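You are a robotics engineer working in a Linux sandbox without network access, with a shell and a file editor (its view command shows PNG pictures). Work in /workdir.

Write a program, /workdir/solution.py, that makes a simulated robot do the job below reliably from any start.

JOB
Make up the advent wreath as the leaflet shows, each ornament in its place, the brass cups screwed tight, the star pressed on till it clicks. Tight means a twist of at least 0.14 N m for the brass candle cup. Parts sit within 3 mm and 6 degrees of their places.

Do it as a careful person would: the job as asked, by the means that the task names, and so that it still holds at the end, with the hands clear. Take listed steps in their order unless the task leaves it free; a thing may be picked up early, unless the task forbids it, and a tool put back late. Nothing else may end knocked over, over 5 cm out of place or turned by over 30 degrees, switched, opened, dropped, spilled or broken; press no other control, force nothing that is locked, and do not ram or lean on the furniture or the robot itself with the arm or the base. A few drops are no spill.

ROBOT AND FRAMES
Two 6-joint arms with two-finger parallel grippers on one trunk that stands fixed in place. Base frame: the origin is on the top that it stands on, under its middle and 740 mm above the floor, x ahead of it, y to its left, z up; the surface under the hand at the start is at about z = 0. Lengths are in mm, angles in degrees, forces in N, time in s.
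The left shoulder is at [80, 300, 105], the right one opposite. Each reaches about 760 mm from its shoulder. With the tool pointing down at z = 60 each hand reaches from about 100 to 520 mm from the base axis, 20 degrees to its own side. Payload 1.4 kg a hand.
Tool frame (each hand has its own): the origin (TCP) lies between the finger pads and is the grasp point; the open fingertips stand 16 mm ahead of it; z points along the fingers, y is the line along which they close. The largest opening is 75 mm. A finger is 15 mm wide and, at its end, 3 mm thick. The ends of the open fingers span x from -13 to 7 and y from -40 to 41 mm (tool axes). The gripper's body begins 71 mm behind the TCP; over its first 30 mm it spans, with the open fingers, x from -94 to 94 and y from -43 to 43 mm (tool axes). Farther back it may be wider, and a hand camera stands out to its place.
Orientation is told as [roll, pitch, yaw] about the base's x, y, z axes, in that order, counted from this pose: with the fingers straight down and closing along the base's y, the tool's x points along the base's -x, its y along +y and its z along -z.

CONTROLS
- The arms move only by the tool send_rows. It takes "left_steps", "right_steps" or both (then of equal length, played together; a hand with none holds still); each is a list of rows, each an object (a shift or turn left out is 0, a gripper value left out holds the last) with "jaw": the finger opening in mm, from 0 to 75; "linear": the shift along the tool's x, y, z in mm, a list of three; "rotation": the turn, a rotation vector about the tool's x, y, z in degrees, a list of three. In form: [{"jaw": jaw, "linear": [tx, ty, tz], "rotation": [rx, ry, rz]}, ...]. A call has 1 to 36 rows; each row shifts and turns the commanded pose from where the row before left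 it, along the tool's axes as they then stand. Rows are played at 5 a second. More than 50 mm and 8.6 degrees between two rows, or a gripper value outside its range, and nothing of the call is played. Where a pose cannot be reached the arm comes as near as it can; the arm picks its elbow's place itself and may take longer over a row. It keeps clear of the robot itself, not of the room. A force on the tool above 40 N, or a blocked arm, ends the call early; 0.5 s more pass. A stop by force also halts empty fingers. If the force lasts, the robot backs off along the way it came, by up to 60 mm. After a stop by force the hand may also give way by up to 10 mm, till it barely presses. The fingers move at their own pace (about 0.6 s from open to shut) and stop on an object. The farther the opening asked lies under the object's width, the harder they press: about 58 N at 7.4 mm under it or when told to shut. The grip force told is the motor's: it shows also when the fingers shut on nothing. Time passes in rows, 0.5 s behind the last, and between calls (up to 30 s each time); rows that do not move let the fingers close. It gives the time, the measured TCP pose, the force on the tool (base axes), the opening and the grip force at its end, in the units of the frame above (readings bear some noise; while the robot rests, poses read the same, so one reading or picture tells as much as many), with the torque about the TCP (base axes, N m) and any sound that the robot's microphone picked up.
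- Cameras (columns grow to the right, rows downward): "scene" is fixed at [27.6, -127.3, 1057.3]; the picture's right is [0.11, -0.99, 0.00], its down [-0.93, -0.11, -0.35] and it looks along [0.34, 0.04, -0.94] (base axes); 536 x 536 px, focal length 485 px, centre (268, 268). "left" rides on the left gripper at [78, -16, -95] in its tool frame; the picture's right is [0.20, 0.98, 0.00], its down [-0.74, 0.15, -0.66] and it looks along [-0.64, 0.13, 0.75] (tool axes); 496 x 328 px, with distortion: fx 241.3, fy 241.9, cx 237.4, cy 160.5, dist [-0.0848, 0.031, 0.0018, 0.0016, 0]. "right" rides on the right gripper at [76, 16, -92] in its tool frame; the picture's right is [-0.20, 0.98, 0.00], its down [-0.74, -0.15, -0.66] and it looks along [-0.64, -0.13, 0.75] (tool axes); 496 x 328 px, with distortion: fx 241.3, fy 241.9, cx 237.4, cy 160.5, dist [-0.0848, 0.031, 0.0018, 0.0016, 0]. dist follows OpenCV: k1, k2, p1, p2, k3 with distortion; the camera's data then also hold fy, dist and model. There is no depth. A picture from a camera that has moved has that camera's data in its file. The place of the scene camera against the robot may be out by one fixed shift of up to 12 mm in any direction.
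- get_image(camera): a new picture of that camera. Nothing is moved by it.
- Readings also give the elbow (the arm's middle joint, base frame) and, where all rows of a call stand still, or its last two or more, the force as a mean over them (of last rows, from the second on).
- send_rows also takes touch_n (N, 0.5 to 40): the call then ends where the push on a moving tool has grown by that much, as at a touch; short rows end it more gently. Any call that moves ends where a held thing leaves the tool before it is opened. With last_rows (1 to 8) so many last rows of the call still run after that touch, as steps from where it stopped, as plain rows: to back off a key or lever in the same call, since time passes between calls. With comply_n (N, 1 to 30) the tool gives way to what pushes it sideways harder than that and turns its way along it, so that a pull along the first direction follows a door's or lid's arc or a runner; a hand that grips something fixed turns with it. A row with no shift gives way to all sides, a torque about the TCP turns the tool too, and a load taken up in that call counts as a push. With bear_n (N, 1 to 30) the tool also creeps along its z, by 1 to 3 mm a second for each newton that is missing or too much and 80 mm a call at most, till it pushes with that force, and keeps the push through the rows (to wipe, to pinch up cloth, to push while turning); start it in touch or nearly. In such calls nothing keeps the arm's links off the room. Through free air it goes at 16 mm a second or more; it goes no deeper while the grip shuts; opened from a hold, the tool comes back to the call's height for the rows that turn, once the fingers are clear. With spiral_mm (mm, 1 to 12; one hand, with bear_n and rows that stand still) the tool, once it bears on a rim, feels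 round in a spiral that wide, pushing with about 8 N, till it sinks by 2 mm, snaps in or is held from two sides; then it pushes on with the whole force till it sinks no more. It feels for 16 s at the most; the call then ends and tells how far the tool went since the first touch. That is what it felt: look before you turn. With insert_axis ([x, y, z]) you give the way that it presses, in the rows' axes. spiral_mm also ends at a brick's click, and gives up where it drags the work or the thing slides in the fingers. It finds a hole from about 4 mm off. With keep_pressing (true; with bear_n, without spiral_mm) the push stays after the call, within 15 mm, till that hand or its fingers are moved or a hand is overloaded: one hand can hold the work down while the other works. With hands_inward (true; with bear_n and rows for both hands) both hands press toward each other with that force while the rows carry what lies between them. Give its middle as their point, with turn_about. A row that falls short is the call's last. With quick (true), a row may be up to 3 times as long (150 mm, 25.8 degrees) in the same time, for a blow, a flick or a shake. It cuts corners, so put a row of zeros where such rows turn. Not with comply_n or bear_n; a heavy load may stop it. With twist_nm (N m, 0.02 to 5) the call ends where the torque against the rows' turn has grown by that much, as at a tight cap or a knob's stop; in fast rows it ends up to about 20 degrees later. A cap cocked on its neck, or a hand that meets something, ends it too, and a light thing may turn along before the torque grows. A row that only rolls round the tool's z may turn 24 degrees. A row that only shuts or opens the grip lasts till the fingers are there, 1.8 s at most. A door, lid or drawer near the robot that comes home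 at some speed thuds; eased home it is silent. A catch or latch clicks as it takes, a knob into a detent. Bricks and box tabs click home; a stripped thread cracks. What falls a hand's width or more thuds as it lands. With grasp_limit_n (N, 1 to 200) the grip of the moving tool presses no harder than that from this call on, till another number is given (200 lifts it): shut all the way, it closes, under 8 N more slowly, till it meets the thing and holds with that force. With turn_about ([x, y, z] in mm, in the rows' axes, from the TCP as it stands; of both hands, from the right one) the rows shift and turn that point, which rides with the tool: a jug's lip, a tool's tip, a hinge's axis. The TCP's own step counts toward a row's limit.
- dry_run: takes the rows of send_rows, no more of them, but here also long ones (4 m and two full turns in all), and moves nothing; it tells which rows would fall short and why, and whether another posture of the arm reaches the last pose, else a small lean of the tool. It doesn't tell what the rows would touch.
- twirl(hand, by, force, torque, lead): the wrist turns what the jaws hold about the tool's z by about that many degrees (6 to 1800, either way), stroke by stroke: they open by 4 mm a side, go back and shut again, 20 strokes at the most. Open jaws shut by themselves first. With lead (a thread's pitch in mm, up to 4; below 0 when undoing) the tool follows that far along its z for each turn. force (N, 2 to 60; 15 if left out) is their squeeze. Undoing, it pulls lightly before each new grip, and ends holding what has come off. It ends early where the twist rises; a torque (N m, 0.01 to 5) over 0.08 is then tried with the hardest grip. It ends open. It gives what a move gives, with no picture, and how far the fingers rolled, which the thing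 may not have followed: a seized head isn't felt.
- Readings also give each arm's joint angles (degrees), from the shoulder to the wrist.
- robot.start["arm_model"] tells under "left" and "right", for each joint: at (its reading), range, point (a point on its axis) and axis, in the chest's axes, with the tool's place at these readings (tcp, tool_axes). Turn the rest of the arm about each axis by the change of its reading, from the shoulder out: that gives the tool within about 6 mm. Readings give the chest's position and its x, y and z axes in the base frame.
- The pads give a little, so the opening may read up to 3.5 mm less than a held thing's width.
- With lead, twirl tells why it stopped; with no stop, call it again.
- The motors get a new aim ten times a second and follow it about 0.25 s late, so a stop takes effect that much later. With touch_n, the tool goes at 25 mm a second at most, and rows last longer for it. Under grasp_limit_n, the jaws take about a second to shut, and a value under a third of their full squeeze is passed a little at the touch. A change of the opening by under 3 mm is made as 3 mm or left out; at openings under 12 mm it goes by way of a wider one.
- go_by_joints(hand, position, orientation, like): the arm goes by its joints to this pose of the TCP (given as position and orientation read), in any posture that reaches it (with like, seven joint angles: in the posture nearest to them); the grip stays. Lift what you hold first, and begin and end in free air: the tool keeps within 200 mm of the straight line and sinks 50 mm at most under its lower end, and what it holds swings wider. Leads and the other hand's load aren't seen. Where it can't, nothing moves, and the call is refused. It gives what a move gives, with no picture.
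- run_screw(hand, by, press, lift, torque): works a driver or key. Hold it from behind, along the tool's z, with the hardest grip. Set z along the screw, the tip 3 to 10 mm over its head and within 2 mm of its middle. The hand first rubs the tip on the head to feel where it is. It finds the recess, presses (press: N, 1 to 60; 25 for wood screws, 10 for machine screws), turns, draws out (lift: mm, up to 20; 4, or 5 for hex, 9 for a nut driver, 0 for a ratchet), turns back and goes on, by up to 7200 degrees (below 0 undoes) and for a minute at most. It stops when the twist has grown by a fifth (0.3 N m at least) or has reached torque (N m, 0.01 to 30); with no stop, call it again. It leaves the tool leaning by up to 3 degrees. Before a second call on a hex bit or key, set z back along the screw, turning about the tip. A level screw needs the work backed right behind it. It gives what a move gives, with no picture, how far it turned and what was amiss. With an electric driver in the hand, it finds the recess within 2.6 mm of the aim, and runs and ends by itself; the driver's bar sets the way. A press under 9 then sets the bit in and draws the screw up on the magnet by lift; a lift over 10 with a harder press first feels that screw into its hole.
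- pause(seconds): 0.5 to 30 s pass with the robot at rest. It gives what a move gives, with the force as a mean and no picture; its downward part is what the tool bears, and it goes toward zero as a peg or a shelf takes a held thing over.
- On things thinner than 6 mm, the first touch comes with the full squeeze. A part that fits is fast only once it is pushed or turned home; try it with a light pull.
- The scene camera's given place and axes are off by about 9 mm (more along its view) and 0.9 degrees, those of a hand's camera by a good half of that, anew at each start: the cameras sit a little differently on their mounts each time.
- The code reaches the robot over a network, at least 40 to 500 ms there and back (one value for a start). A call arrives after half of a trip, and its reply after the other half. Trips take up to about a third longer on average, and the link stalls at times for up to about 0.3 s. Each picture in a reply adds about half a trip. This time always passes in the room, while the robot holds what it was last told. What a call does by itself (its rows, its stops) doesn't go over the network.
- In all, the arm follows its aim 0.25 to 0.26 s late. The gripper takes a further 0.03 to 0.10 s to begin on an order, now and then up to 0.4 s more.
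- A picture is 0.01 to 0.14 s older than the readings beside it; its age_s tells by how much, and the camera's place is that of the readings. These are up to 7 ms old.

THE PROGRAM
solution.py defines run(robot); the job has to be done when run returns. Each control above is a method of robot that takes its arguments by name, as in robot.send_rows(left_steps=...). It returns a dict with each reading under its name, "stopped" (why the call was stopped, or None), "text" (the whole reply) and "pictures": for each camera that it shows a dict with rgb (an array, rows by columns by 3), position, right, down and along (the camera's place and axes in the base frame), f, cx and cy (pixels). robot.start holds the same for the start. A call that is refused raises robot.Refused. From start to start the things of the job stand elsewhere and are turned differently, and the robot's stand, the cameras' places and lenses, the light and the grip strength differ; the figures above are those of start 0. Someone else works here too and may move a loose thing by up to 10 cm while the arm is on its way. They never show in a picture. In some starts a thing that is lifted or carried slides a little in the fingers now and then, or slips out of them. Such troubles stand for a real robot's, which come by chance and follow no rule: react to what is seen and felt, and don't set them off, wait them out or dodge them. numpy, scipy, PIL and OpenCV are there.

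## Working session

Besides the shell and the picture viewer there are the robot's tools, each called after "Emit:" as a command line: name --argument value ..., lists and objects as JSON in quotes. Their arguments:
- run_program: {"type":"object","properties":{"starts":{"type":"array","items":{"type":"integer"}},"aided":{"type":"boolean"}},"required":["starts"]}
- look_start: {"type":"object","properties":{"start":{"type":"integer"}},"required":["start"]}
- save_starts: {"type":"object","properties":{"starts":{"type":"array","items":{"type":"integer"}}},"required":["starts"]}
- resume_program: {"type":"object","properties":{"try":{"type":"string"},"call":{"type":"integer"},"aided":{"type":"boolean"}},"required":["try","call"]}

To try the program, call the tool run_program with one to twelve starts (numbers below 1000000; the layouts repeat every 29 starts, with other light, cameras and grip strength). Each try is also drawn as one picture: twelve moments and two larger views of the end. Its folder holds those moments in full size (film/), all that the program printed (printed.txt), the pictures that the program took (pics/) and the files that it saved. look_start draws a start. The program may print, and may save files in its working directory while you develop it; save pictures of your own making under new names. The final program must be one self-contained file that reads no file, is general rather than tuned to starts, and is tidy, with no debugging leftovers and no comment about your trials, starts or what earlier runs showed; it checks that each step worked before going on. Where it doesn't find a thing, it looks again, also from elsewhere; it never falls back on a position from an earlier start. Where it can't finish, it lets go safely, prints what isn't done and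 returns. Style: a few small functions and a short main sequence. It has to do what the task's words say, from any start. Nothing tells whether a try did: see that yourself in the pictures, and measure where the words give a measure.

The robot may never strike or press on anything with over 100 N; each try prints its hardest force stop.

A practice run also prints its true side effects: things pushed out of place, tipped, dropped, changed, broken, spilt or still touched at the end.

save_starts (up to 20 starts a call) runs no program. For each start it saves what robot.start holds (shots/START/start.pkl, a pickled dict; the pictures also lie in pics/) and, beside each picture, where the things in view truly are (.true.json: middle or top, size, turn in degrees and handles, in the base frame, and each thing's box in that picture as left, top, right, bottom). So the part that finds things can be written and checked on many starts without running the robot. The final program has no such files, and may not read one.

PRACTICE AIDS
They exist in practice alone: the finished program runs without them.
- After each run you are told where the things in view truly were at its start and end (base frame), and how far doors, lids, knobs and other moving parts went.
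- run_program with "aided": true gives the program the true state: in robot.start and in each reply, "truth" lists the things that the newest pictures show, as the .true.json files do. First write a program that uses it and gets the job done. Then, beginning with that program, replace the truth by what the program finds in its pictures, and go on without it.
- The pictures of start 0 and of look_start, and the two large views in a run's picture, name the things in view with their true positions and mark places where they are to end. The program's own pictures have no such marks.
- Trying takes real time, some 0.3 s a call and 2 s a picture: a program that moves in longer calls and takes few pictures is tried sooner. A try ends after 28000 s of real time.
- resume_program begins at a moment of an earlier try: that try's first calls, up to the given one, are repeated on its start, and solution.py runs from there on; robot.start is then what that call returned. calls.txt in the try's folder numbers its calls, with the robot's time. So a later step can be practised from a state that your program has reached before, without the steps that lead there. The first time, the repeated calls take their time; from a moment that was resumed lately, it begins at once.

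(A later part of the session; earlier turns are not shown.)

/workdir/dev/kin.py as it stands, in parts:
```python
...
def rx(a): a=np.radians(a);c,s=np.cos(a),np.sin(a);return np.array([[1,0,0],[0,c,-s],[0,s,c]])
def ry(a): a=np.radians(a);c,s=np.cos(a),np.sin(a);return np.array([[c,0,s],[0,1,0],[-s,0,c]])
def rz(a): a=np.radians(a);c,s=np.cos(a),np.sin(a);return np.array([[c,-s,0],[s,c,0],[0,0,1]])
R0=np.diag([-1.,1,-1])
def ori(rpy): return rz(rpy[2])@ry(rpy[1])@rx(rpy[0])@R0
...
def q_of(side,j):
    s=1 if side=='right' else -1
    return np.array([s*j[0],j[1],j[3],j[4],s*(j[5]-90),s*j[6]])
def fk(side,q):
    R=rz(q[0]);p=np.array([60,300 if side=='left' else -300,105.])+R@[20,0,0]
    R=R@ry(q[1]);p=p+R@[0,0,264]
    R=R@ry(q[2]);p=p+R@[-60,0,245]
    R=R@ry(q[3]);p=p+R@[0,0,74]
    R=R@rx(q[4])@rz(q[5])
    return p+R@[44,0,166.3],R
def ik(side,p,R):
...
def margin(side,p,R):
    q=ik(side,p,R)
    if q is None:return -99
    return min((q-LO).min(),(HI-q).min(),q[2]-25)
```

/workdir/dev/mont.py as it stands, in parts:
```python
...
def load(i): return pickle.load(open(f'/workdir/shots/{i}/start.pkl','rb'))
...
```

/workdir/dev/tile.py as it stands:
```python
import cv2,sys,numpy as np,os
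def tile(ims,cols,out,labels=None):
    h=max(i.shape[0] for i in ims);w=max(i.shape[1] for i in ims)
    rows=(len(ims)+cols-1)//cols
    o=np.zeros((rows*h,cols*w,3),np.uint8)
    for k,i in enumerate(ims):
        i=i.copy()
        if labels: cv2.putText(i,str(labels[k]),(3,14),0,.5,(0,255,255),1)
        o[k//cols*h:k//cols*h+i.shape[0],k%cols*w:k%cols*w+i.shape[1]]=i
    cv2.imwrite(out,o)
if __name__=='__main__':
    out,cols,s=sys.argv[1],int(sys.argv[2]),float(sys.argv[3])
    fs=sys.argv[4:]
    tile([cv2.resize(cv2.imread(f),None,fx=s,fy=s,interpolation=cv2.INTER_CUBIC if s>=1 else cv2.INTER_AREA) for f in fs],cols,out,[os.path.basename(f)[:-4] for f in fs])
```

```bash
cd /workdir; cat > dev/armlib.py <<'E'
import numpy as np,pickle
from kin import *
np.set_printoptions(precision=2,suppress=True,linewidth=200)
LOG=[]
def rotvec(R): return Rot.from_matrix(R).as_rotvec(degrees=True)
def rotmat(v): return Rot.from_rotvec(v,degrees=True).as_matrix()
def tool(yaw,pitch=0,roll=0): return rz(yaw)@ry(pitch)@rx(roll)@R0
class Arm:
    def __init__(s,robot,side):
        s.robot=robot;s.side=side;s.take(robot.start);s.base=np.array([60,300 if side=='left' else -300,0.])
    def take(s,r):
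        s.r=r;s.p=np.array(r[s.side+'_position'],float);s.R=ori(r[s.side+'_orientation']);s.q=ik(s.side,s.p,s.R)
        s.f=np.array(r[s.side+'_ft_force']);s.t=np.array(r[s.side+'_ft_torque']);s.w=r[s.side+'_grip_width']
    def send(s,rows,**k):
        r=s.robot.send_rows(**{s.side+'_steps':rows},**k);s.take(r);LOG.append(('move',s.side,rows,k,r))
        ex={k:v for k,v in r.items() if not k.startswith(('left_','right_','chest','left joints','right joints')) and k not in('text','pictures','truth','clock') and v is not None}
        if ex: print('   ',ex)
        return r
    def rows(s,poses):
        out=[];p,R=s.p,s.R
        for p2,R2 in poses:
            out.append({'linear':[float(x) for x in R.T@(p2-p)],'rotation':[float(x) for x in rotvec(R.T@R2)]});p,R=p2,R2
        return out
    def line(s,p,R,step=30,**k):
        p=np.array(p,float);rv=rotvec(s.R.T@R)
        n=int(max(1,np.ceil(np.linalg.norm(p-s.p)/step),np.ceil(np.linalg.norm(rv)/7.5)))
        return s.send(s.rows([(s.p+(p-s.p)*i/n,s.R@rotmat(rv*i/n)) for i in range(1,n+1)]),**k)
    def joint(s,p,R):
        q=ik(s.side,p,R);q0=s.q
        for n in range(1,100):
            ps=[fk(s.side,q0+(q-q0)*i/n) for i in range(1,n+1)];rows=s.rows(ps)
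            if max(np.linalg.norm(r['linear']) for r in rows)<40 and max(np.linalg.norm(r['rotation']) for r in rows)<8:break
        for i in range(0,n,36): s.send(rows[i:i+36])
    def jaw(s,w,**k): return s.send([{'jaw':w}],**k)
    def az(s,p): return np.degrees(np.arctan2(p[1]-s.base[1],p[0]-s.base[0]))
    def look(s,tag=''):
        r=s.robot.get_image(camera=s.side);LOG.append(('pic',s.side,tag,s.r,r));return r
def save(): pickle.dump(LOG,open('log.pkl','wb'))
E
cat > solution.py <<'E'
import sys;sys.path.insert(0,'/workdir/dev')
from armlib import *
def run(robot):
    rng=np.random.default_rng(1)
    W=np.array([t for t in robot.start['truth'] if t['name']=='wreath base'][0]['centre'])+[6,0,0]
    arms=[Arm(robot,'left'),Arm(robot,'right')]
    for a in arms:
        a.joint(a.p+[0,0,60],tool(0,-20))
    for a in arms:
        home=a.base+[250,0,200];a.joint(home,tool(0,-15))
    for a in arms:
        n=0
        while n<22:
            yaw=a.az(W)+rng.uniform(-105,105);R=tool(yaw,rng.uniform(-25,12),rng.uniform(-20,20))
            look=R@[-0.42,0,0.91];d=rng.uniform(190,300)
            p=W+[rng.uniform(-25,25),rng.uniform(-25,25),10]-look*d-R@[77,0,-94]
            if margin(a.side,p,R)<4 or p[2]<(140 if abs(p[1]-W[1])>50 else 100) or p[0]>W[0]+30 or p[0]<150:continue
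            q=ik(a.side,p,R)
            if min(fk(a.side,a.q+(q-a.q)*t)[0][2] for t in np.linspace(0,1,10))<100: continue
            a.joint(p,R);e0=a.p-p,rotvec(a.R@R.T)
            a.look('cal');n+=1
            print(a.side,n,p,'err',*e0,'q',a.q,'dq',a.q-q,'f',a.f)
        for k in range(4):
            a.line(p,R);print('servo',a.p-p,rotvec(a.R@R.T))
        for ax in range(3):
            for sg in (1,1,1,1,-1,-1,-1,-1):
                p0=a.p;a.line(a.p+np.eye(3)[ax]*sg*1.5,a.R);print('step',ax,sg,a.p-p0,a.q)
                if a.side=='left':a.look('step')
        a.joint(a.base+[250,0,200],tool(0,-15))
        a.look('open');a.jaw(30);a.look('30');a.jaw(0);a.look('0');a.jaw(75)
    save()
E
```

```text
(no output)
```

Emit:
run_program --starts '[4,10,21]' --aided true

```text
start 4: the program ran to its end; ended at 199 s after 186 calls; force stops 0; side effects: none; picture: runs/005_start4/film.png
truly, at the start (base frame, mm): wreath base middle [272.0, 4.0, 21.0], turned -87.0 degrees; red advent candle middle [355.0, 335.0, 58.0], turned -90.0 degrees; red advent candle middle [355.0, 285.0, 58.0], turned -90.0 degrees; red advent candle middle [355.0, 235.0, 58.0], turned -90.0 degrees; red advent candle middle [355.0, 185.0, 58.0], turned -90.0 degrees; pink rose pick middle [272.0, -326.0, 33.0], turned -90.0 degrees; pine cone pick middle [436.0, -184.0, 31.0], turned 87.0 degrees; blue bauble pick middle [375.0, -396.0, 36.0], turned 8.0 degrees; tall wooden fir middle [353.0, -260.0, 65.0], turned -90.0 degrees; brass candle cup middle [248.0, 357.0, 23.0], turned 123.0 degrees; brass candle cup middle [163.0, 298.0, 15.0], turned -78.0 degrees; brass candle cup middle [275.0, 292.0, 23.0], turned 110.0 degrees; brass candle cup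 middle [457.0, 291.0, 15.0], turned -85.0 degrees; tree star middle [444.0, -351.0, 6.0], turned -26.0 degrees; candle board middle [315.0, 260.0, 13.0], turned -90.0 degrees; trimmings board middle [313.0, -300.0, 13.0], turned -90.0 degrees
truly, at the end (base frame, mm): wreath base middle [272.0, 4.0, 21.0], turned -87.0 degrees; red advent candle middle [355.0, 335.0, 58.0], turned -90.0 degrees; red advent candle middle [355.0, 285.0, 58.0], turned -90.0 degrees; red advent candle middle [355.0, 235.0, 58.0], turned -90.0 degrees; red advent candle middle [355.0, 185.0, 58.0], turned -90.0 degrees; pink rose pick middle [272.0, -326.0, 33.0], turned -90.0 degrees; gold bauble pick middle [273.0, -225.0, 36.0], turned -90.0 degrees; pine cone pick middle [436.0, -184.0, 31.0], turned 87.0 degrees; blue bauble pick middle [375.0, -396.0, 36.0], turned 8.0 degrees; tall wooden fir middle [353.0, -260.0, 65.0], turned -90.0 degrees; brass candle cup middle [248.0, 357.0, 23.0], turned 123.0 degrees; brass candle cup middle [163.0, 298.0, 15.0], turned -78.0 degrees; brass candle cup middle [275.0, 292.0, 23.0], turned 110.0 degrees; brass candle cup middle [457.0, 291.0, 15.0], turned -85.0 degrees; tree star middle [444.0, -351.0, 6.0], turned -26.0 degrees; trimmings board middle [313.0, -300.0, 13.0], turned -90.0 degrees
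7  83.77] dq [ 0.23  1.13 -0.81 -0.53 -0.06 -0.52] f [ 1.9  1.7 -0.6]
right 19 [278.4  -33.33 125.07] err [-2.3  -2.17  4.33] [ 0.46  0.07 -0.88] q [ 52.21   1.35 103.    54.44  -8.86 -52.13] dq [ 0.01 -0.99  0.12  0.4  -0.    0.96] f [-1.1 -0.6  0.9]
right 20 [232.74 -34.95 138.64] err [ 0.86 -0.95 -2.04] [-0.03  0.31  0.7 ] q [54.85  6.15 94.74 65.07 -2.21  4.81] dq [-0.35  0.14  0.3  -0.2  -0.48 -0.96] f [ 0.5 -0.6 -0.1]
right 21 [222.22 -21.55 132.27] err [-0.62  2.35 -1.07] [-0.38  0.3   0.17] q [ 53.94  -3.53 108.37  52.7   -0.16  50.99] dq [ 0.35  0.78 -0.6   0.3   0.05  0.17] f [2.8 3.4 1.2]
right 22 [236.8  -77.66 186.19] err [-0.8  -2.24 -0.69] [ 0.19 -0.64 -0.67] q [48.01 -1.75 92.   73.77 -3.42  8.51] dq [ 0.04 -1.09  1.26 -0.78  0.53  0.59] f [-3.9 -1.8 -4. ]
servo [ 0.3  -0.14 -0.49] [-0.06 -0.2  -0.05]
servo [ 0.   -0.04  0.71] [ 0.01 -0.27 -0.05]
servo [-0.1  -0.54  0.11] [-0.09  0.3   0.13]
servo [0.7  0.16 0.21] [-0.09  0.3   0.13]
step 0 1 [1.5 0.3 0.3] [47.56 -0.09 90.05 74.84 -4.31  7.53]
step 0 1 [ 0.   0.1 -0.1] [47.62  0.03 89.95 74.94 -4.21  7.6 ]
step 0 1 [1.6 0.3 0.4] [47.43  0.33 89.54 75.05 -4.26  7.41]
step 0 1 [ 1.4 -0.5 -0.4] [47.15  0.54 89.42 75.08 -4.34  7.14]
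step 0 -1 [-0.3  0.3  0. ] [47.24  0.46 89.51 74.98 -4.33  7.13]
step 0 -1 [-0.5  0.3  0. ] [47.35  0.43 89.54 74.97 -4.3   7.24]
step 0 -1 [-0.5  0.2  0.1] [47.45  0.4  89.55 74.99 -4.3   7.24]
step 0 -1 [-1.1  0.8 -0.4] [47.72  0.44 89.59 74.99 -4.27  7.4 ]
step 1 1 [-1.3  0.7  0.1] [47.94  0.44 89.57 75.08 -4.33  7.62]
step 1 1 [-0.4  0.4 -0.1] [48.05  0.44 89.59 75.05 -4.3   7.73]
step 1 1 [-0.7  0.9 -0.1] [48.22  0.47 89.6  74.99 -4.35  7.89]
step 1 1 [-0.6  0.5  0. ] [48.37  0.46 89.61 74.98 -4.31  8.04]
step 1 -1 [ 0.3 -0.2  0. ] [48.3   0.46 89.61 74.98 -4.31  8.07]
step 1 -1 [ 0.2 -0.3  0. ] [48.23  0.44 89.63 74.98 -4.32  8.  ]
step 1 -1 [ 0.3 -0.6  0.1] [48.11  0.39 89.66 75.01 -4.33  7.98]
step 1 -1 [ 0.4 -0.7 -0.3] [47.95  0.4  89.71 75.05 -4.36  7.92]
step 2 1 [-0.4 -0.1  0.2] [47.99  0.34 89.72 75.09 -4.35  7.97]
step 2 1 [ 0.  -0.2  0.2] [47.97  0.32 89.7  75.14 -4.36  7.94]
step 2 1 [-0.3 -0.1  1.4] [48.    0.33 89.36 75.47 -4.35  7.97]
step 2 1 [-0.3 -0.3  1.7] [48.    0.33 88.96 75.86 -4.35  7.98]
step 2 -1 [0. 0. 0.] [48.    0.33 88.96 75.86 -4.35  7.98]
step 2 -1 [ 0.4  0.1 -0.5] [47.96  0.29 89.12 75.64 -4.34  7.94]
step 2 -1 [ 0.2  0.1 -1.6] [47.94  0.34 89.44 75.38 -4.36  7.91]
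step 2 -1 [-0.6 -0.4 -0.5] [47.97  0.16 89.74 75.26 -4.35  7.95]

start 10: the program ran to its end; ended at 191 s after 186 calls; force stops 0; side effects: none; picture: runs/005_start10/film.png
truly, at the start (base frame, mm): wreath base middle [355.0, 3.0, 21.0], turned -94.0 degrees; red advent candle middle [405.0, 335.0, 58.0], turned -90.0 degrees; red advent candle middle [405.0, 285.0, 58.0], turned -90.0 degrees; red advent candle middle [405.0, 235.0, 58.0], turned -90.0 degrees; red advent candle middle [405.0, 185.0, 58.0], turned -90.0 degrees; pink rose pick middle [324.0, -326.0, 33.0], turned -90.0 degrees; gold bauble pick middle [443.0, -409.0, 36.0], turned -139.0 degrees; pine cone pick middle [521.0, -343.0, 31.0], turned 16.0 degrees; blue bauble pick middle [464.0, -187.0, 28.0], turned -65.0 degrees; tall wooden fir middle [371.0, -405.0, 65.0], turned 83.0 degrees; brass candle cup middle [244.0, 423.0, 15.0], turned -14.0 degrees; brass candle cup middle [220.0, 245.0, 15.0], turned 168.0 degrees; brass candle cup middle [325.0, 235.0, 23.0], turned -90.0 degrees; brass candle cup middle [326.0, 403.0, 15.0], turned -61.0 degrees; tree star middle [495.0, -249.0, 6.0], turned 10.0 degrees; trimmings board middle [365.0, -300.0, 13.0], turned -90.0 degrees
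truly, at the end (base frame, mm): wreath base middle [355.0, 3.0, 21.0], turned -94.0 degrees; red advent candle middle [405.0, 335.0, 58.0], turned -90.0 degrees; red advent candle middle [405.0, 285.0, 58.0], turned -90.0 degrees; red advent candle middle [405.0, 235.0, 58.0], turned -90.0 degrees; red advent candle middle [405.0, 185.0, 58.0], turned -90.0 degrees; pink rose pick middle [324.0, -326.0, 33.0], turned -90.0 degrees; gold bauble pick middle [443.0, -409.0, 36.0], turned -139.0 degrees; pine cone pick middle [521.0, -343.0, 31.0], turned 16.0 degrees; blue bauble pick middle [464.0, -187.0, 28.0], turned -65.0 degrees; tall wooden fir middle [371.0, -405.0, 65.0], turned 83.0 degrees; brass candle cup middle [244.0, 423.0, 15.0], turned -14.0 degrees; brass candle cup middle [220.0, 245.0, 15.0], turned 168.0 degrees; brass candle cup middle [325.0, 235.0, 23.0], turned -90.0 degrees; brass candle cup middle [326.0, 403.0, 15.0], turned -61.0 degrees; tree star middle [495.0, -249.0, 6.0], turned 10.0 degrees; trimmings board middle [365.0, -300.0, 13.0], turned -90.0 degrees
] q [41.13 27.3  71.65 68.34 -1.64 70.01] dq [ 0.32  0.28 -0.02  0.06 -0.24 -0.65] f [5.  4.2 2.4]
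right 20 [350.55 -19.06 151.86] err [ 1.25  0.66 -4.96] [-0.6   1.05 -1.2 ] q [ 52.2   11.3   91.13  58.91   4.9  -92.7 ] dq [-0.11  1.53 -1.16  0.86 -0.08  1.19] f [3.2 2.8 1.3]
right 21 [ 323.58 -131.47  167.37] err [ 0.42 -0.93 -0.67] [-0.49 -0.61  1.21] q [ 23.01   5.01  90.8   70.68 -24.07 -24.66] dq [ 0.18  0.06 -0.07  0.17  0.43 -1.28] f [-3.1 -1.  -2.9]
right 22 [367.75 -26.51 115.51] err [-0.35 -0.99  8.29] [ 1.01 -0.06 -1.11] q [ 38.04  28.82  68.11  70.93 -15.67 -27.78] dq [-0.4  -0.98 -0.3   0.37 -0.6   0.88] f [2.4 1.6 0.9]
servo [ 1.15 -0.29  1.09] [-0.04 -0.24 -0.09]
servo [ 0.85  0.71 -0.31] [-0.06 -0.02  0.07]
servo [ 0.75  0.81 -0.21] [-0.09 -0.11  0.04]
servo [ 0.75  0.81 -0.31] [-0.09 -0.11  0.04]
step 0 1 [ 0.3 -0.4 -0.1] [ 38.46  30.05  68.11  70.61 -14.94 -28.72]
step 0 1 [ 0.9 -1.1 -1.3] [ 38.23  30.33  67.97  70.78 -15.04 -28.89]
step 0 1 [0.  0.  0.1] [ 38.27  30.31  67.96  70.79 -14.99 -29.04]
step 0 1 [ 1.2  0.6 -0.2] [ 38.23  30.66  67.47  70.94 -14.99 -29.08]
step 0 -1 [-0.2  0.2  0.1] [ 38.27  30.65  67.47  70.95 -14.99 -29.04]
step 0 -1 [-0.8  0.5  0. ] [ 38.41  30.68  67.42  71.05 -14.93 -29.01]
step 0 -1 [-1.6 -0.9 -1.9] [ 38.44  30.56  68.04  70.92 -14.96 -29.03]
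step 0 -1 [-0.7 -0.2 -1.6] [ 38.47  30.49  68.5   70.65 -14.99 -29.03]
step 1 1 [-0.6  0.2 -0.8] [ 38.55  30.63  68.46  70.76 -14.97 -28.98]
step 1 1 [0.1 0.5 0.4] [ 38.61  30.6   68.41  70.71 -14.93 -29.  ]
step 1 1 [-0.8  1.2  0.2] [ 38.77  30.7   68.22  70.83 -15.01 -28.94]
step 1 1 [0.6 1.9 1.9] [ 38.91  30.68  67.83  70.77 -15.02 -28.84]
step 1 -1 [ 0.1 -0.1 -0.1] [ 38.89  30.69  67.85  70.75 -15.02 -28.86]
step 1 -1 [ 0.4 -0.2  0.1] [ 38.85  30.56  68.02  70.55 -14.97 -28.78]
step 1 -1 [-0.3 -2.1 -2.3] [ 38.66  30.59  68.49  70.51 -14.96 -28.83]
step 1 -1 [0.  0.  0.1] [ 38.66  30.59  68.46  70.54 -14.96 -28.83]
step 2 1 [-0.2 -0.4  0.1] [ 38.64  30.49  68.59  70.51 -14.96 -28.86]
step 2 1 [-0.9 -1.  -0.1] [ 38.6   30.53  68.55  70.87 -14.98 -28.85]
step 2 1 [-0.5  0.3  1.8] [ 38.67  30.53  68.14  71.29 -14.99 -28.87]
step 2 1 [ 0.1 -0.5  0.7] [ 38.61  30.47  68.07  71.41 -14.98 -28.84]
step 2 -1 [0.  0.1 0. ] [ 38.62  30.51  68.02  71.45 -14.99 -28.92]
step 2 -1 [0.4 0.3 0. ] [ 38.63  30.48  68.05  71.29 -14.95 -28.89]
step 2 -1 [ 0.1  0.2 -2.3] [ 38.61  30.52  68.53  70.81 -15.03 -28.82]
step 2 -1 [ 0.1 -0.2 -1.6] [ 38.6   30.58  68.8   70.57 -14.98 -28.84]

start 21: the program ran to its end; ended at 177 s after 186 calls; force stops 0; side effects: none; picture: runs/005_start21/film.png
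truly, at the start (base frame, mm): wreath base middle [295.0, 43.0, 21.0], turned -90.0 degrees; red advent candle middle [355.0, 385.0, 58.0], turned -90.0 degrees; red advent candle middle [355.0, 335.0, 58.0], turned -90.0 degrees; red advent candle middle [355.0, 285.0, 58.0], turned -90.0 degrees; red advent candle middle [355.0, 235.0, 58.0], turned -90.0 degrees; pink rose pick middle [268.0, -260.0, 33.0], turned -92.0 degrees; gold bauble pick middle [473.0, -294.0, 28.0], turned 161.0 degrees; pine cone pick middle [335.0, -402.0, 31.0], turned 93.0 degrees; blue bauble pick middle [419.0, -282.0, 28.0], turned -17.0 degrees; tall wooden fir middle [445.0, -196.0, 57.0], turned -70.0 degrees; brass candle cup middle [264.0, 418.0, 23.0], turned -171.0 degrees; brass candle cup middle [179.0, 294.0, 15.0], turned 17.0 degrees; brass candle cup middle [191.0, 412.0, 15.0], turned -9.0 degrees; brass candle cup middle [434.0, 321.0, 15.0], turned -19.0 degrees; tree star middle [441.0, -125.0, 6.0], turned -88.0 degrees; candle board middle [315.0, 310.0, 13.0], turned -90.0 degrees
truly, at the end (base frame, mm): wreath base middle [295.0, 43.0, 21.0], turned -90.0 degrees; red advent candle middle [355.0, 385.0, 58.0], turned -90.0 degrees; red advent candle middle [355.0, 335.0, 58.0], turned -90.0 degrees; red advent candle middle [355.0, 285.0, 58.0], turned -90.0 degrees; red advent candle middle [355.0, 235.0, 58.0], turned -90.0 degrees; pink rose pick middle [268.0, -260.0, 33.0], turned -92.0 degrees; gold bauble pick middle [473.0, -294.0, 28.0], turned 161.0 degrees; pine cone pick middle [335.0, -402.0, 31.0], turned 93.0 degrees; blue bauble pick middle [419.0, -282.0, 28.0], turned -17.0 degrees; tall wooden fir middle [445.0, -196.0, 57.0],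 turned -70.0 degrees; brass candle cup middle [264.0, 418.0, 23.0], turned -171.0 degrees; brass candle cup middle [179.0, 294.0, 15.0], turned 17.0 degrees; brass candle cup middle [191.0, 412.0, 15.0], turned -9.0 degrees; brass candle cup middle [434.0, 321.0, 15.0], turned -19.0 degrees; tree star middle [441.0, -125.0, 6.0], turned -88.0 degrees; candle board middle [315.0, 310.0, 13.0], turned -90.0 degrees
92.13 65.03  4.35 83.6 ] dq [ 0.06  1.36 -1.16 -0.12  0.09 -0.45] f [-1.4 -0.6 -1.8]
right 19 [301.92   5.62 125.07] err [-2.92 -3.82  3.83] [-0.07  0.09 -0.26] q [ 53.02  11.24  91.98  56.07  -8.7  -52.58] dq [ 0.02 -0.96  0.27  0.76  0.07  0.28] f [-3.  -3.1 -2. ]
right 20 [256.13   3.8  138.64] err [ 2.57  1.   -0.24] [0.83 0.09 0.05] q [55.16 16.09 82.45 66.57 -2.41  5.29] dq [-0.5  -0.1   0.25 -0.76 -0.66 -0.4 ] f [-2.7 -3.5 -1.7]
right 21 [245.57  17.02 132.27] err [-1.67  2.28 -3.77] [-0.87  0.48  0.6 ] q [54.7   6.68 98.33 53.04 -0.12 50.73] dq [ 0.46  1.15 -0.7   0.53  0.05 -0.18] f [2.6 4.  1.7]
right 22 [260.48 -39.2  186.19] err [-0.38 -2.7   1.91] [ 0.4  -0.6  -0.87] q [49.25  8.08 81.   74.75 -3.34  9.41] dq [-0.15 -1.17  0.97 -0.53  0.38  0.64] f [-3.8 -2.9 -3.8]
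servo [0.52 0.2  0.01] [ 0.17 -0.01 -0.12]
servo [-0.08  0.2   0.61] [0.03 0.   0.25]
servo [ 0.32 -0.1   0.61] [0.03 0.   0.15]
servo [-0.18  0.1  -0.29] [-0.1   0.16 -0.05]
step 0 1 [ 0.5 -0.3 -0.1] [49.31  9.4  79.93 75.41 -3.76  8.84]
step 0 1 [ 1.   0.  -0.5] [49.18  9.52 79.91 75.31 -3.76  8.81]
step 0 1 [ 1.4 -0.2 -0.4] [48.96  9.77 79.7  75.38 -3.84  8.6 ]
step 0 1 [1.7 0.4 0.6] [48.79 10.03 79.26 75.47 -3.84  8.53]
step 0 -1 [-0.3  0.2  0.1] [48.86  9.94 79.35 75.37 -3.83  8.5 ]
step 0 -1 [-0.4  0.1  0.1] [48.93  9.9  79.38 75.39 -3.82  8.56]
step 0 -1 [-0.5  0.3  0. ] [49.02  9.98 79.27 75.51 -3.83  8.56]
step 0 -1 [-1.3 -0.9 -1.9] [49.11  9.92 79.75 75.49 -3.77  8.65]
step 1 1 [-0.9  0.9 -0.3] [49.33  9.92 79.82 75.4  -3.71  8.87]
step 1 1 [-0.8  0.5  0.2] [49.44  9.89 79.82 75.42 -3.81  8.88]
step 1 1 [-0.6  0.7  0. ] [49.6   9.92 79.78 75.42 -3.77  9.03]
step 1 1 [-0.5  1.1  0.7] [49.75  9.96 79.59 75.45 -3.81  9.18]
step 1 -1 [0.  0.1 0.4] [49.77  9.91 79.57 75.43 -3.79  9.19]
step 1 -1 [ 0.8 -0.5 -0.2] [49.6   9.92 79.6  75.39 -3.81  9.13]
step 1 -1 [ 0.  -0.5 -0.5] [49.54  9.89 79.74 75.37 -3.82  9.17]
step 1 -1 [ 0.5 -0.5  0. ] [49.47  9.9  79.73 75.4  -3.74  9.1 ]
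step 2 1 [-0.1  0.   0. ] [49.48  9.88 79.74 75.39 -3.73  9.11]
step 2 1 [-0.7 -0.4  0.3] [49.51  9.93 79.6  75.69 -3.78  9.05]
step 2 1 [ 0.3 -0.2  1.8] [49.46  9.94 79.18 76.   -3.75  9.09]
step 2 1 [-0.1  0.   1. ] [49.47  9.99 78.89 76.24 -3.75  9.1 ]
step 2 -1 [0. 0. 0.] [49.48  9.89 79.01 76.12 -3.73  9.11]
step 2 -1 [ 0.  -0.1  0. ] [49.47  9.87 79.03 76.12 -3.74  9.1 ]
step 2 -1 [ 0.1  0.1 -1.5] [49.46  9.91 79.33 75.88 -3.75  9.09]
step 2 -1 [-0.1 -0.1 -1.5] [49.45  9.89 79.7  75.63 -3.77  9.09]
```

```bash
cd /workdir; ls -la runs/*/log.pkl runs/*/solution.py
```

```text
-rw-r--r-- 1 agent agent  6755812 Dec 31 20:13 runs/004_start0/log.pkl
-rw-r--r-- 1 agent agent     2409 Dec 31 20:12 runs/004_start0/solution.py
-rw-r--r-- 1 agent agent 36844792 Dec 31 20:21 runs/005_start10/log.pkl
-rw-r--r-- 1 agent agent     1512 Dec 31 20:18 runs/005_start10/solution.py
-rw-r--r-- 1 agent agent 36846186 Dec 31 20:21 runs/005_start21/log.pkl
-rw-r--r-- 1 agent agent     1512 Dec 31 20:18 runs/005_start21/solution.py
-rw-r--r-- 1 agent agent 36847437 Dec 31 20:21 runs/005_start4/log.pkl
-rw-r--r-- 1 agent agent     1512 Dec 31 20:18 runs/005_start4/solution.py
```

```bash
cd /workdir; df -h . | tail -1; ls runs/005_start10/pics/*.png | wc -l; python3 dev/tile.py view/a.png 4 1 $(ls runs/005_start10/pics/*_left.png | sed -n '2,5p;48,50p') $(ls runs/005_start21/pics/*_right.png | sed -n '2,5p;26p')
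```

```text
/dev/vda        252G  1.6G   80G   2% /
77
```

View /workdir/view/a.png

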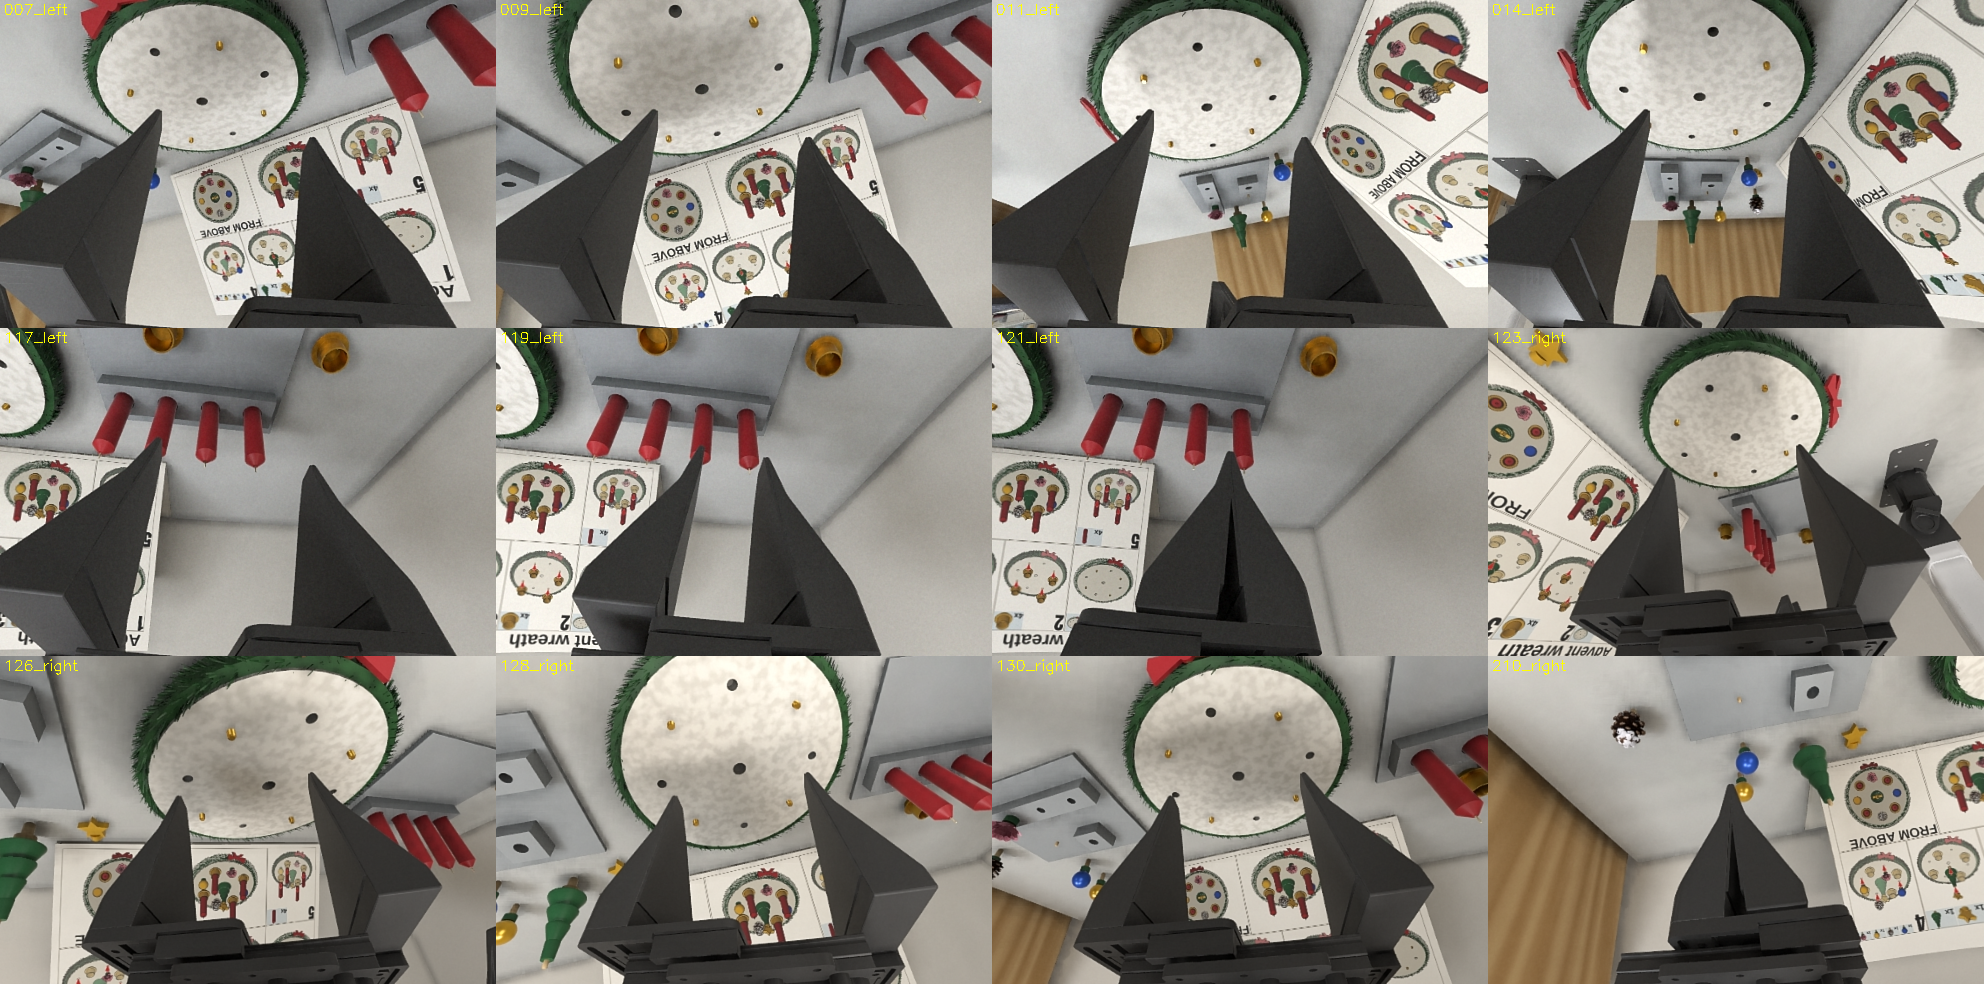

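```bash
cd /workdir; python3 - <<'E'
import sys;sys.path.insert(0,'dev')
from kin import *
import pickle,cv2
from tile import tile
np.set_printoptions(precision=1,suppress=True,linewidth=200)
ims=[]
for i in range(29):
  d=pickle.load(open(f'shots/{i}/start.pkl','rb'));o=[]
  for side in('left','right'):
    c=d['pictures'][side];R=ori(d[side+'_orientation'])
    o+=[R.T@(c['position']-d[side+'_position']),100*R.T@c['along'],c['f'],c['cx']]
  print(i,*o)
  if i<16: ims.append(cv2.resize(d['pictures']['left']['rgb'][:,:,::-1],None,fx=.75,fy=.75,interpolation=cv2.INTER_AREA))
tile(ims,4,'view/a.png',range(29))
E
```

```text
0 [ 78.3 -15.2 -95.6] [-64.1  13.1  75.6] 241.3 237.4 [ 75.7  15.6 -91.4] [-64.1 -13.4  75.5] 241.3 237.4
1 [ 76.8 -16.5 -95.5] [-64.4  13.3  75.4] 241.3 237.4 [ 78.1  16.1 -94.4] [-64.3 -13.4  75.4] 241.3 237.4
2 [ 77.9 -14.9 -95.3] [-64.3  13.3  75.4] 241.3 237.4 [ 77.6  16.1 -94.1] [-64.2 -13.4  75.5] 241.3 237.4
3 [ 78.8 -17.  -95.4] [-64.3  13.4  75.4] 241.3 237.4 [ 77.4  16.3 -94. ] [-64.2 -13.2  75.5] 241.3 237.4
4 [ 77.6 -15.  -96.1] [-64.4  13.3  75.4] 241.3 237.4 [ 77.7  15.9 -93.8] [-64.4 -13.3  75.4] 241.3 237.4
5 [ 79.3 -16.2 -95.3] [-64.3  13.3  75.4] 241.3 237.4 [ 77.5  16.1 -94. ] [-64.3 -13.4  75.4] 241.3 237.4
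6 [ 78.8 -15.7 -95.7] [-64.2  13.3  75.5] 241.3 237.4 [ 77.5  16.2 -94. ] [-64.2 -13.3  75.5] 241.3 237.4
7 [ 79.  -16.2 -95.3] [-64.2  13.2  75.5] 241.3 237.4 [ 77.5  16.6 -94.2] [-64.2 -13.3  75.5] 241.3 237.4
8 [ 78.9 -15.8 -95.4] [-64.3  13.5  75.4] 241.3 237.4 [ 77.5  16.2 -94.3] [-64.3 -13.2  75.5] 241.3 237.4
9 [ 78.2 -15.3 -95.3] [-64.3  13.3  75.5] 241.3 237.4 [ 77.5  15.7 -94.1] [-64.4 -13.3  75.4] 241.3 237.4
10 [ 77.2 -15.2 -95.7] [-64.2  13.3  75.5] 241.3 237.4 [ 77.8  15.8 -93.9] [-64.1 -13.4  75.5] 241.3 237.4
11 [ 76.8 -16.4 -95.4] [-64.3  13.1  75.5] 241.3 237.4 [ 77.9  16.  -94. ] [-64.3 -13.5  75.4] 241.3 237.4
12 [ 78.5 -14.7 -95.4] [-64.4  13.3  75.3] 241.3 237.4 [ 78.1  16.1 -93.8] [-64.4 -13.4  75.4] 241.3 237.4
13 [ 79.1 -16.6 -95.6] [-64.3  13.4  75.4] 241.3 237.4 [ 77.5  16.5 -94. ] [-64.3 -13.3  75.4] 241.3 237.4
14 [ 78.8 -14.9 -95.6] [-64.3  13.4  75.4] 241.3 237.4 [ 77.6  16.1 -93.7] [-64.3 -13.4  75.4] 241.3 237.4
15 [ 78.7 -16.  -95.5] [-64.1  13.6  75.5] 241.3 237.4 [ 77.8  16.2 -93.8] [-64.2 -13.2  75.5] 241.3 237.4
16 [ 78.2 -16.9 -95.5] [-64.2  13.2  75.5] 241.3 237.4 [ 77.9  16.3 -94.2] [-64.2 -13.3  75.5] 241.3 237.4
17 [ 78.1 -17.1 -95.7] [-64.3  13.2  75.4] 241.3 237.4 [ 77.7  16.4 -94.1] [-64.3 -13.3  75.5] 241.3 237.4
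18 [ 77.7 -16.9 -95.3] [-64.4  13.3  75.3] 241.3 237.4 [ 77.9  16.3 -93.9] [-64.4 -13.3  75.4] 241.3 237.4
19 [ 77.1 -17.  -95.6] [-64.3  13.4  75.4] 241.3 237.4 [ 78.2  16.1 -93.8] [-64.3 -13.3  75.4] 241.3 237.4
20 [ 78.9 -16.2 -95.5] [-64.4  13.2  75.4] 241.3 237.4 [ 77.7  16.2 -94.3] [-64.3 -13.5  75.4] 241.3 237.4
21 [ 79.1 -15.5 -95.6] [-64.4  13.5  75.3] 241.3 237.4 [ 77.5  16.3 -93.8] [-64.4 -13.3  75.4] 241.3 237.4
22 [ 78.8 -16.1 -95.5] [-64.2  13.3  75.5] 241.3 237.4 [ 77.5  16.4 -93.9] [-64.3 -13.4  75.4] 241.3 237.4
23 [ 79.2 -15.6 -95.5] [-64.4  13.3  75.3] 241.3 237.4 [ 77.8  16.3 -93.9] [-64.4 -13.4  75.3] 241.3 237.4
24 [ 77.5 -16.9 -94.5] [-64.2  13.4  75.5] 241.3 237.4 [ 77.8  16.2 -93.8] [-64.2 -13.2  75.5] 241.3 237.4
25 [ 79.  -16.1 -95.7] [-64.3  13.1  75.4] 241.3 237.4 [ 77.4  16.6 -94.1] [-64.3 -13.5  75.3] 241.3 237.4
26 [ 78.1 -15.4 -95.3] [-64.2  13.3  75.5] 241.3 237.4 [ 77.9  15.7 -94.3] [-64.2 -13.2  75.5] 241.3 237.4
27 [ 76.8 -15.8 -95.4] [-64.3  13.3  75.4] 241.3 237.4 [ 78.1  15.9 -94.4] [-64.3 -13.3  75.4] 241.3 237.4
28 [ 77.7 -17.2 -94.8] [-64.3  13.4  75.4] 241.3 237.4 [ 77.9  16.4 -94.1] [-64.2 -13.2  75.5] 241.3 237.4
```

View /workdir/view/a.png

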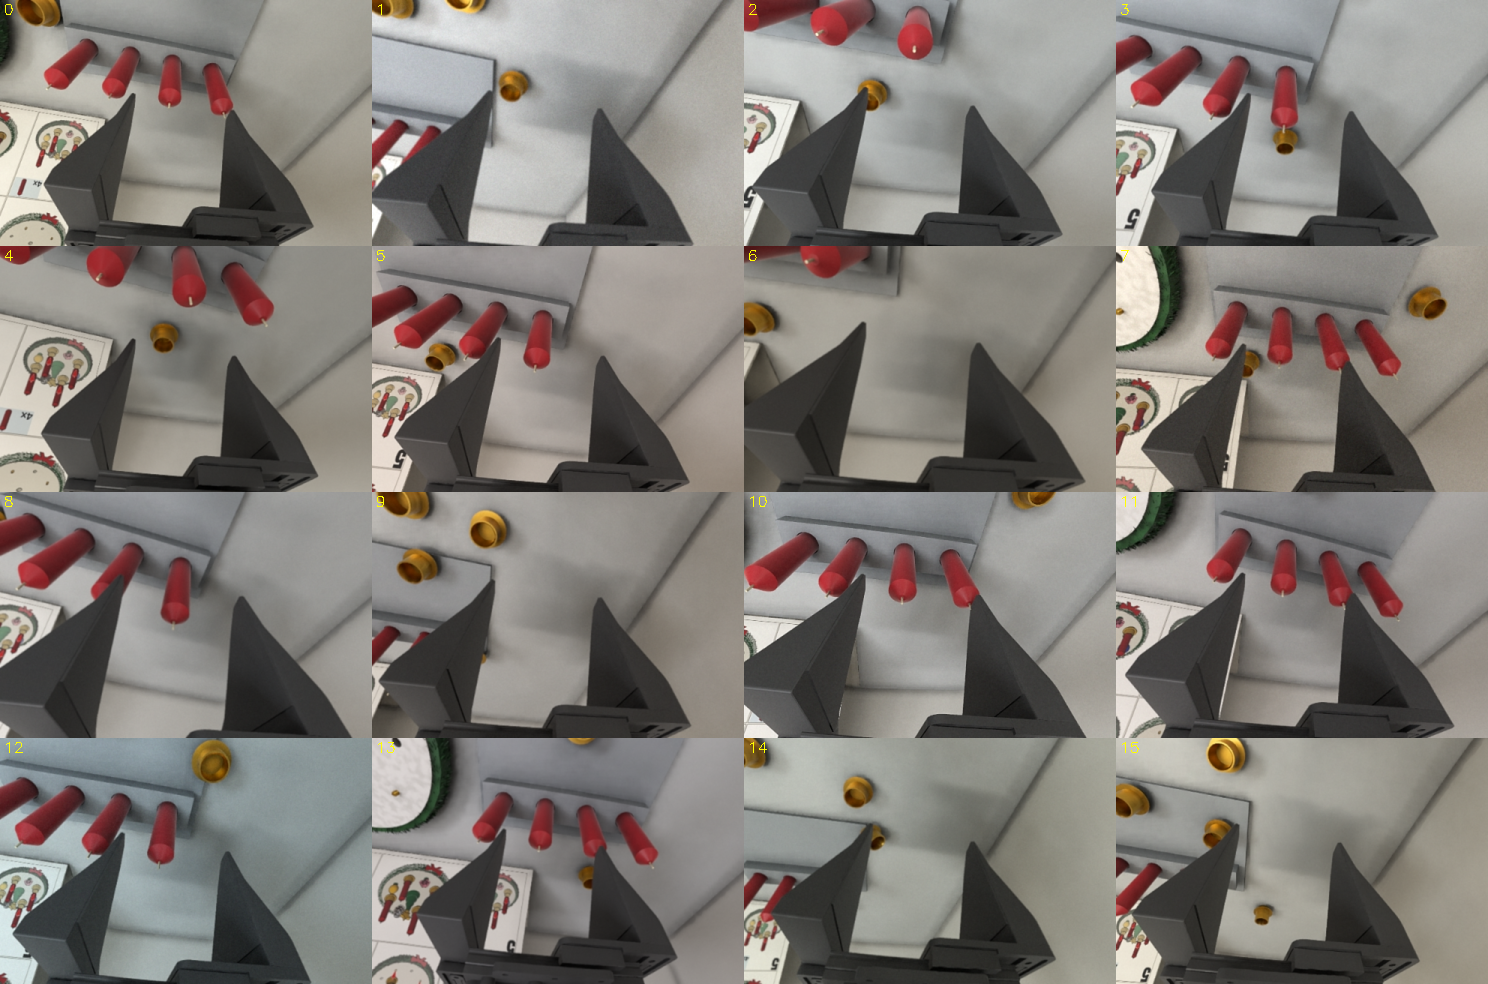

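```bash
cd /workdir; cat > dev/cal0.py <<'E'
import sys;sys.path.insert(0,'/workdir/dev')
from kin import *
import pickle,cv2,itertools
from scipy.optimize import least_squares
from scipy import ndimage as ndi
np.set_printoptions(precision=2,suppress=True,linewidth=200)
def KD(c): return np.array([[c['f'],0,c['cx']],[0,c.get('fy',c['f']),c['cy']],[0,0,1]]),np.array(c.get('dist',np.zeros(5)),float)
def rays(c,uv):
    K,D=KD(c);n=cv2.undistortPoints(np.array(uv,float).reshape(-1,1,2),K,D).reshape(-1,2);return np.c_[n,np.ones(len(n))]
def proj(c,P):
    K,D=KD(c);x,y=P[...,0]/P[...,2],P[...,1]/P[...,2];r=x*x+y*y;k=1+r*(D[0]+r*D[1])
    return np.stack([K[0,0]*(x*k+2*D[2]*x*y+D[3]*(r+2*x*x))+K[0,2],K[1,1]*(y*k+D[2]*(r+2*y*y)+2*D[3]*x*y)+K[1,2]],-1)
def marks(rgb):
    im=rgb.astype(np.float32);b=cv2.GaussianBlur(im[...,2],(0,0),.6)
    bg=cv2.morphologyEx(b,cv2.MORPH_CLOSE,cv2.getStructuringElement(cv2.MORPH_ELLIPSE,(25,25)))
    d=1-b/np.maximum(bg,1)
    n,lab,st,ce=cv2.connectedComponentsWithStats((d>.33).astype(np.uint8));out=[]
    for i in range(1,n):
        x,y,w,h,a=st[i]
        if a<6 or a>500 or a<.5*w*h or max(w,h)>3.5*min(w,h) or x<4 or y<4 or x+w>b.shape[1]-4 or y+h>b.shape[0]-4: continue
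        s=np.s_[y-4:y+h+4,x-4:x+w+4];m=lab[s]==i;near=ndi.binary_dilation(m,iterations=2);ring=ndi.binary_dilation(m,iterations=4)&~near
        lo=np.percentile(b[s][ring],5);hi=np.median(b[s][ring])
        if lo<.8*hi or hi<90: continue
        core=np.percentile(b[s][m],50)
        wt=np.clip((.9*hi-b[s])/(.9*hi-core),0,1)*near;wt[ndi.binary_erosion(ndi.binary_fill_holes(m))]=1
        yy,xx=np.mgrid[s];col=im[s][m].mean(0)/im[s][ring].mean(0)
        out.append(((wt*xx).sum()/wt.sum(),(wt*yy).sum()/wt.sum(),col[0]>1.5*col[2],wt.sum()))
    return np.array(out).reshape(-1,4)
def model(rh=78,rs=80,hs=3.5):
    a=np.radians(np.arange(8)*45);r=np.where(np.arange(8)%2,rs,rh)
    return np.r_[np.c_[r*np.cos(a),r*np.sin(a),np.arange(8)%2*hs],[[0,0,0]]]
KIND=np.array([0,1,0,1,0,1,0,1,0])
def assoc(c,m,W,yaw):
    Rc=np.c_[c['right'],c['down'],c['along']];d=rays(c,m[:,:2])@Rc.T;P=c['position']+d*((30-c['position'][2])/d[:,2])[:,None]
    ok=(d[:,2]<0)&(np.linalg.norm(P[:,:2]-W[:2],axis=1)<150);m=m[ok];z=P[ok,0]+1j*P[ok,1]
    M=model()@rz(yaw).T+W;Z=M[:,0]+1j*M[:,1];best=(0,)
    for i,j in itertools.combinations(range(len(z)),2):
        for a in np.flatnonzero(KIND==m[i,2]):
            for b in np.flatnonzero(KIND==m[j,2]):
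                if a==b: continue
                s=(Z[a]-Z[b])/(z[i]-z[j])
                if abs(s-1)>.3: continue
                e=abs(((z-z[i])*s+Z[a])[:,None]-Z)+100*(m[:,2:3]!=KIND);sc=np.maximum(0,1-(e.min(0)/14)**2).sum()
                if sc>best[0]: best=(sc,e)
    if best[0]<4: return None
    e=best[1];ids=np.flatnonzero(e.min(0)<14);return ids,m[e.argmin(0)[ids]]
def load(run):
    log=pickle.load(open(f'/workdir/runs/{run}/log.pkl','rb'));V=[]
    for e in log:
        if e[0]=='move': w=[t for t in e[4]['truth'] if t['name']=='wreath base'];tw=w[0] if w else tw;continue
        _,side,tag,r,pr=e
        if tag not in('cal','step'):continue
        c=pr['pictures'][side];yaw=tw['yaw']+90;W=np.array(tw['centre'])+rz(yaw)@[6,0,9]
        a=assoc(c,marks(c['rgb']),W,yaw)
        if a is None: print('miss');continue
        p,R=np.array(r[side+'_position']),ori(r[side+'_orientation'])
        V.append(dict(side=side,tag=tag,c={k:v for k,v in c.items() if k!='rgb'},ids=a[0],uv=a[1][:,:2],area=a[1][:,3],p=p,R=R,q=ik(side,p,R),qr=q_of(side,r[side+'_joint angles']),W=W,yaw=yaw,f=r[side+'_ft_force'],t=r[side+'_ft_torque']))
    return V
def pnp(v,M,c=None):
    c=c or v['c'];Rc=np.c_[c['right'],c['down'],c['along']];P=M[v['ids']]@rz(v['yaw']).T+v['W']
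    f=lambda x:(proj(c,(P-c['position']-x[:3])@(Rot.from_rotvec(x[3:],degrees=True).as_matrix()@Rc))-v['uv']).ravel()
    s=least_squares(f,np.zeros(6),method='lm');return s.x,s.fun
if __name__=='__main__':
  for run in('005_start4','005_start10','005_start21'):
    V=load(run);pickle.dump(V,open(f'/workdir/dev/V_{run}.pkl','wb'))
    for side in('left','right'):
        U=[v for v in V if v['side']==side and v['tag']=='cal' and len(v['ids'])>=7]
        def f(x):
            return np.concatenate([pnp(v,model(x[0],80,x[1]),dict(v['c'],f=241.3*x[2],fy=241.9*x[2],cx=237.4+x[3],cy=160.5+x[4]))[1] for v in U])
        s=least_squares(f,[78,3.5,1,0,0],diff_step=1e-3,x_scale=[1,1,.01,1,1],loss='soft_l1',f_scale=.3,max_nfev=8)
        print(run,side,len(U),s.x*[1,1,100,1,1],s.fun.std(),np.abs(s.fun).max())
E
time python3 dev/cal0.py
```

```text
005_start4 left 21 [80.08  3.38 99.89 -0.58 -0.27] 0.08650884048392933 0.26780848000942115
005_start4 right 21 [ 80.04   3.28 100.11  -0.85   0.  ] 0.1018056490622848 0.27427248158404893
005_start10 left 20 [ 80.04   3.29 100.17  -0.65  -0.19] 0.1361908424385591 0.9900688526194585
005_start10 right 20 [80.05  3.35 99.89 -0.56 -0.  ] 0.09393886624057128 0.34213456320915725
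005_start21 left 21 [ 80.04   3.33 100.04  -0.91  -0.  ] 0.12063401087820735 0.684162406882578
005_start21 right 22 [ 80.07   3.31 100.43  -0.03   1.52] 0.10106150266998752 0.355405090910196
real	0m14.355s
user	0m14.215s
sys	0m0.369s
```

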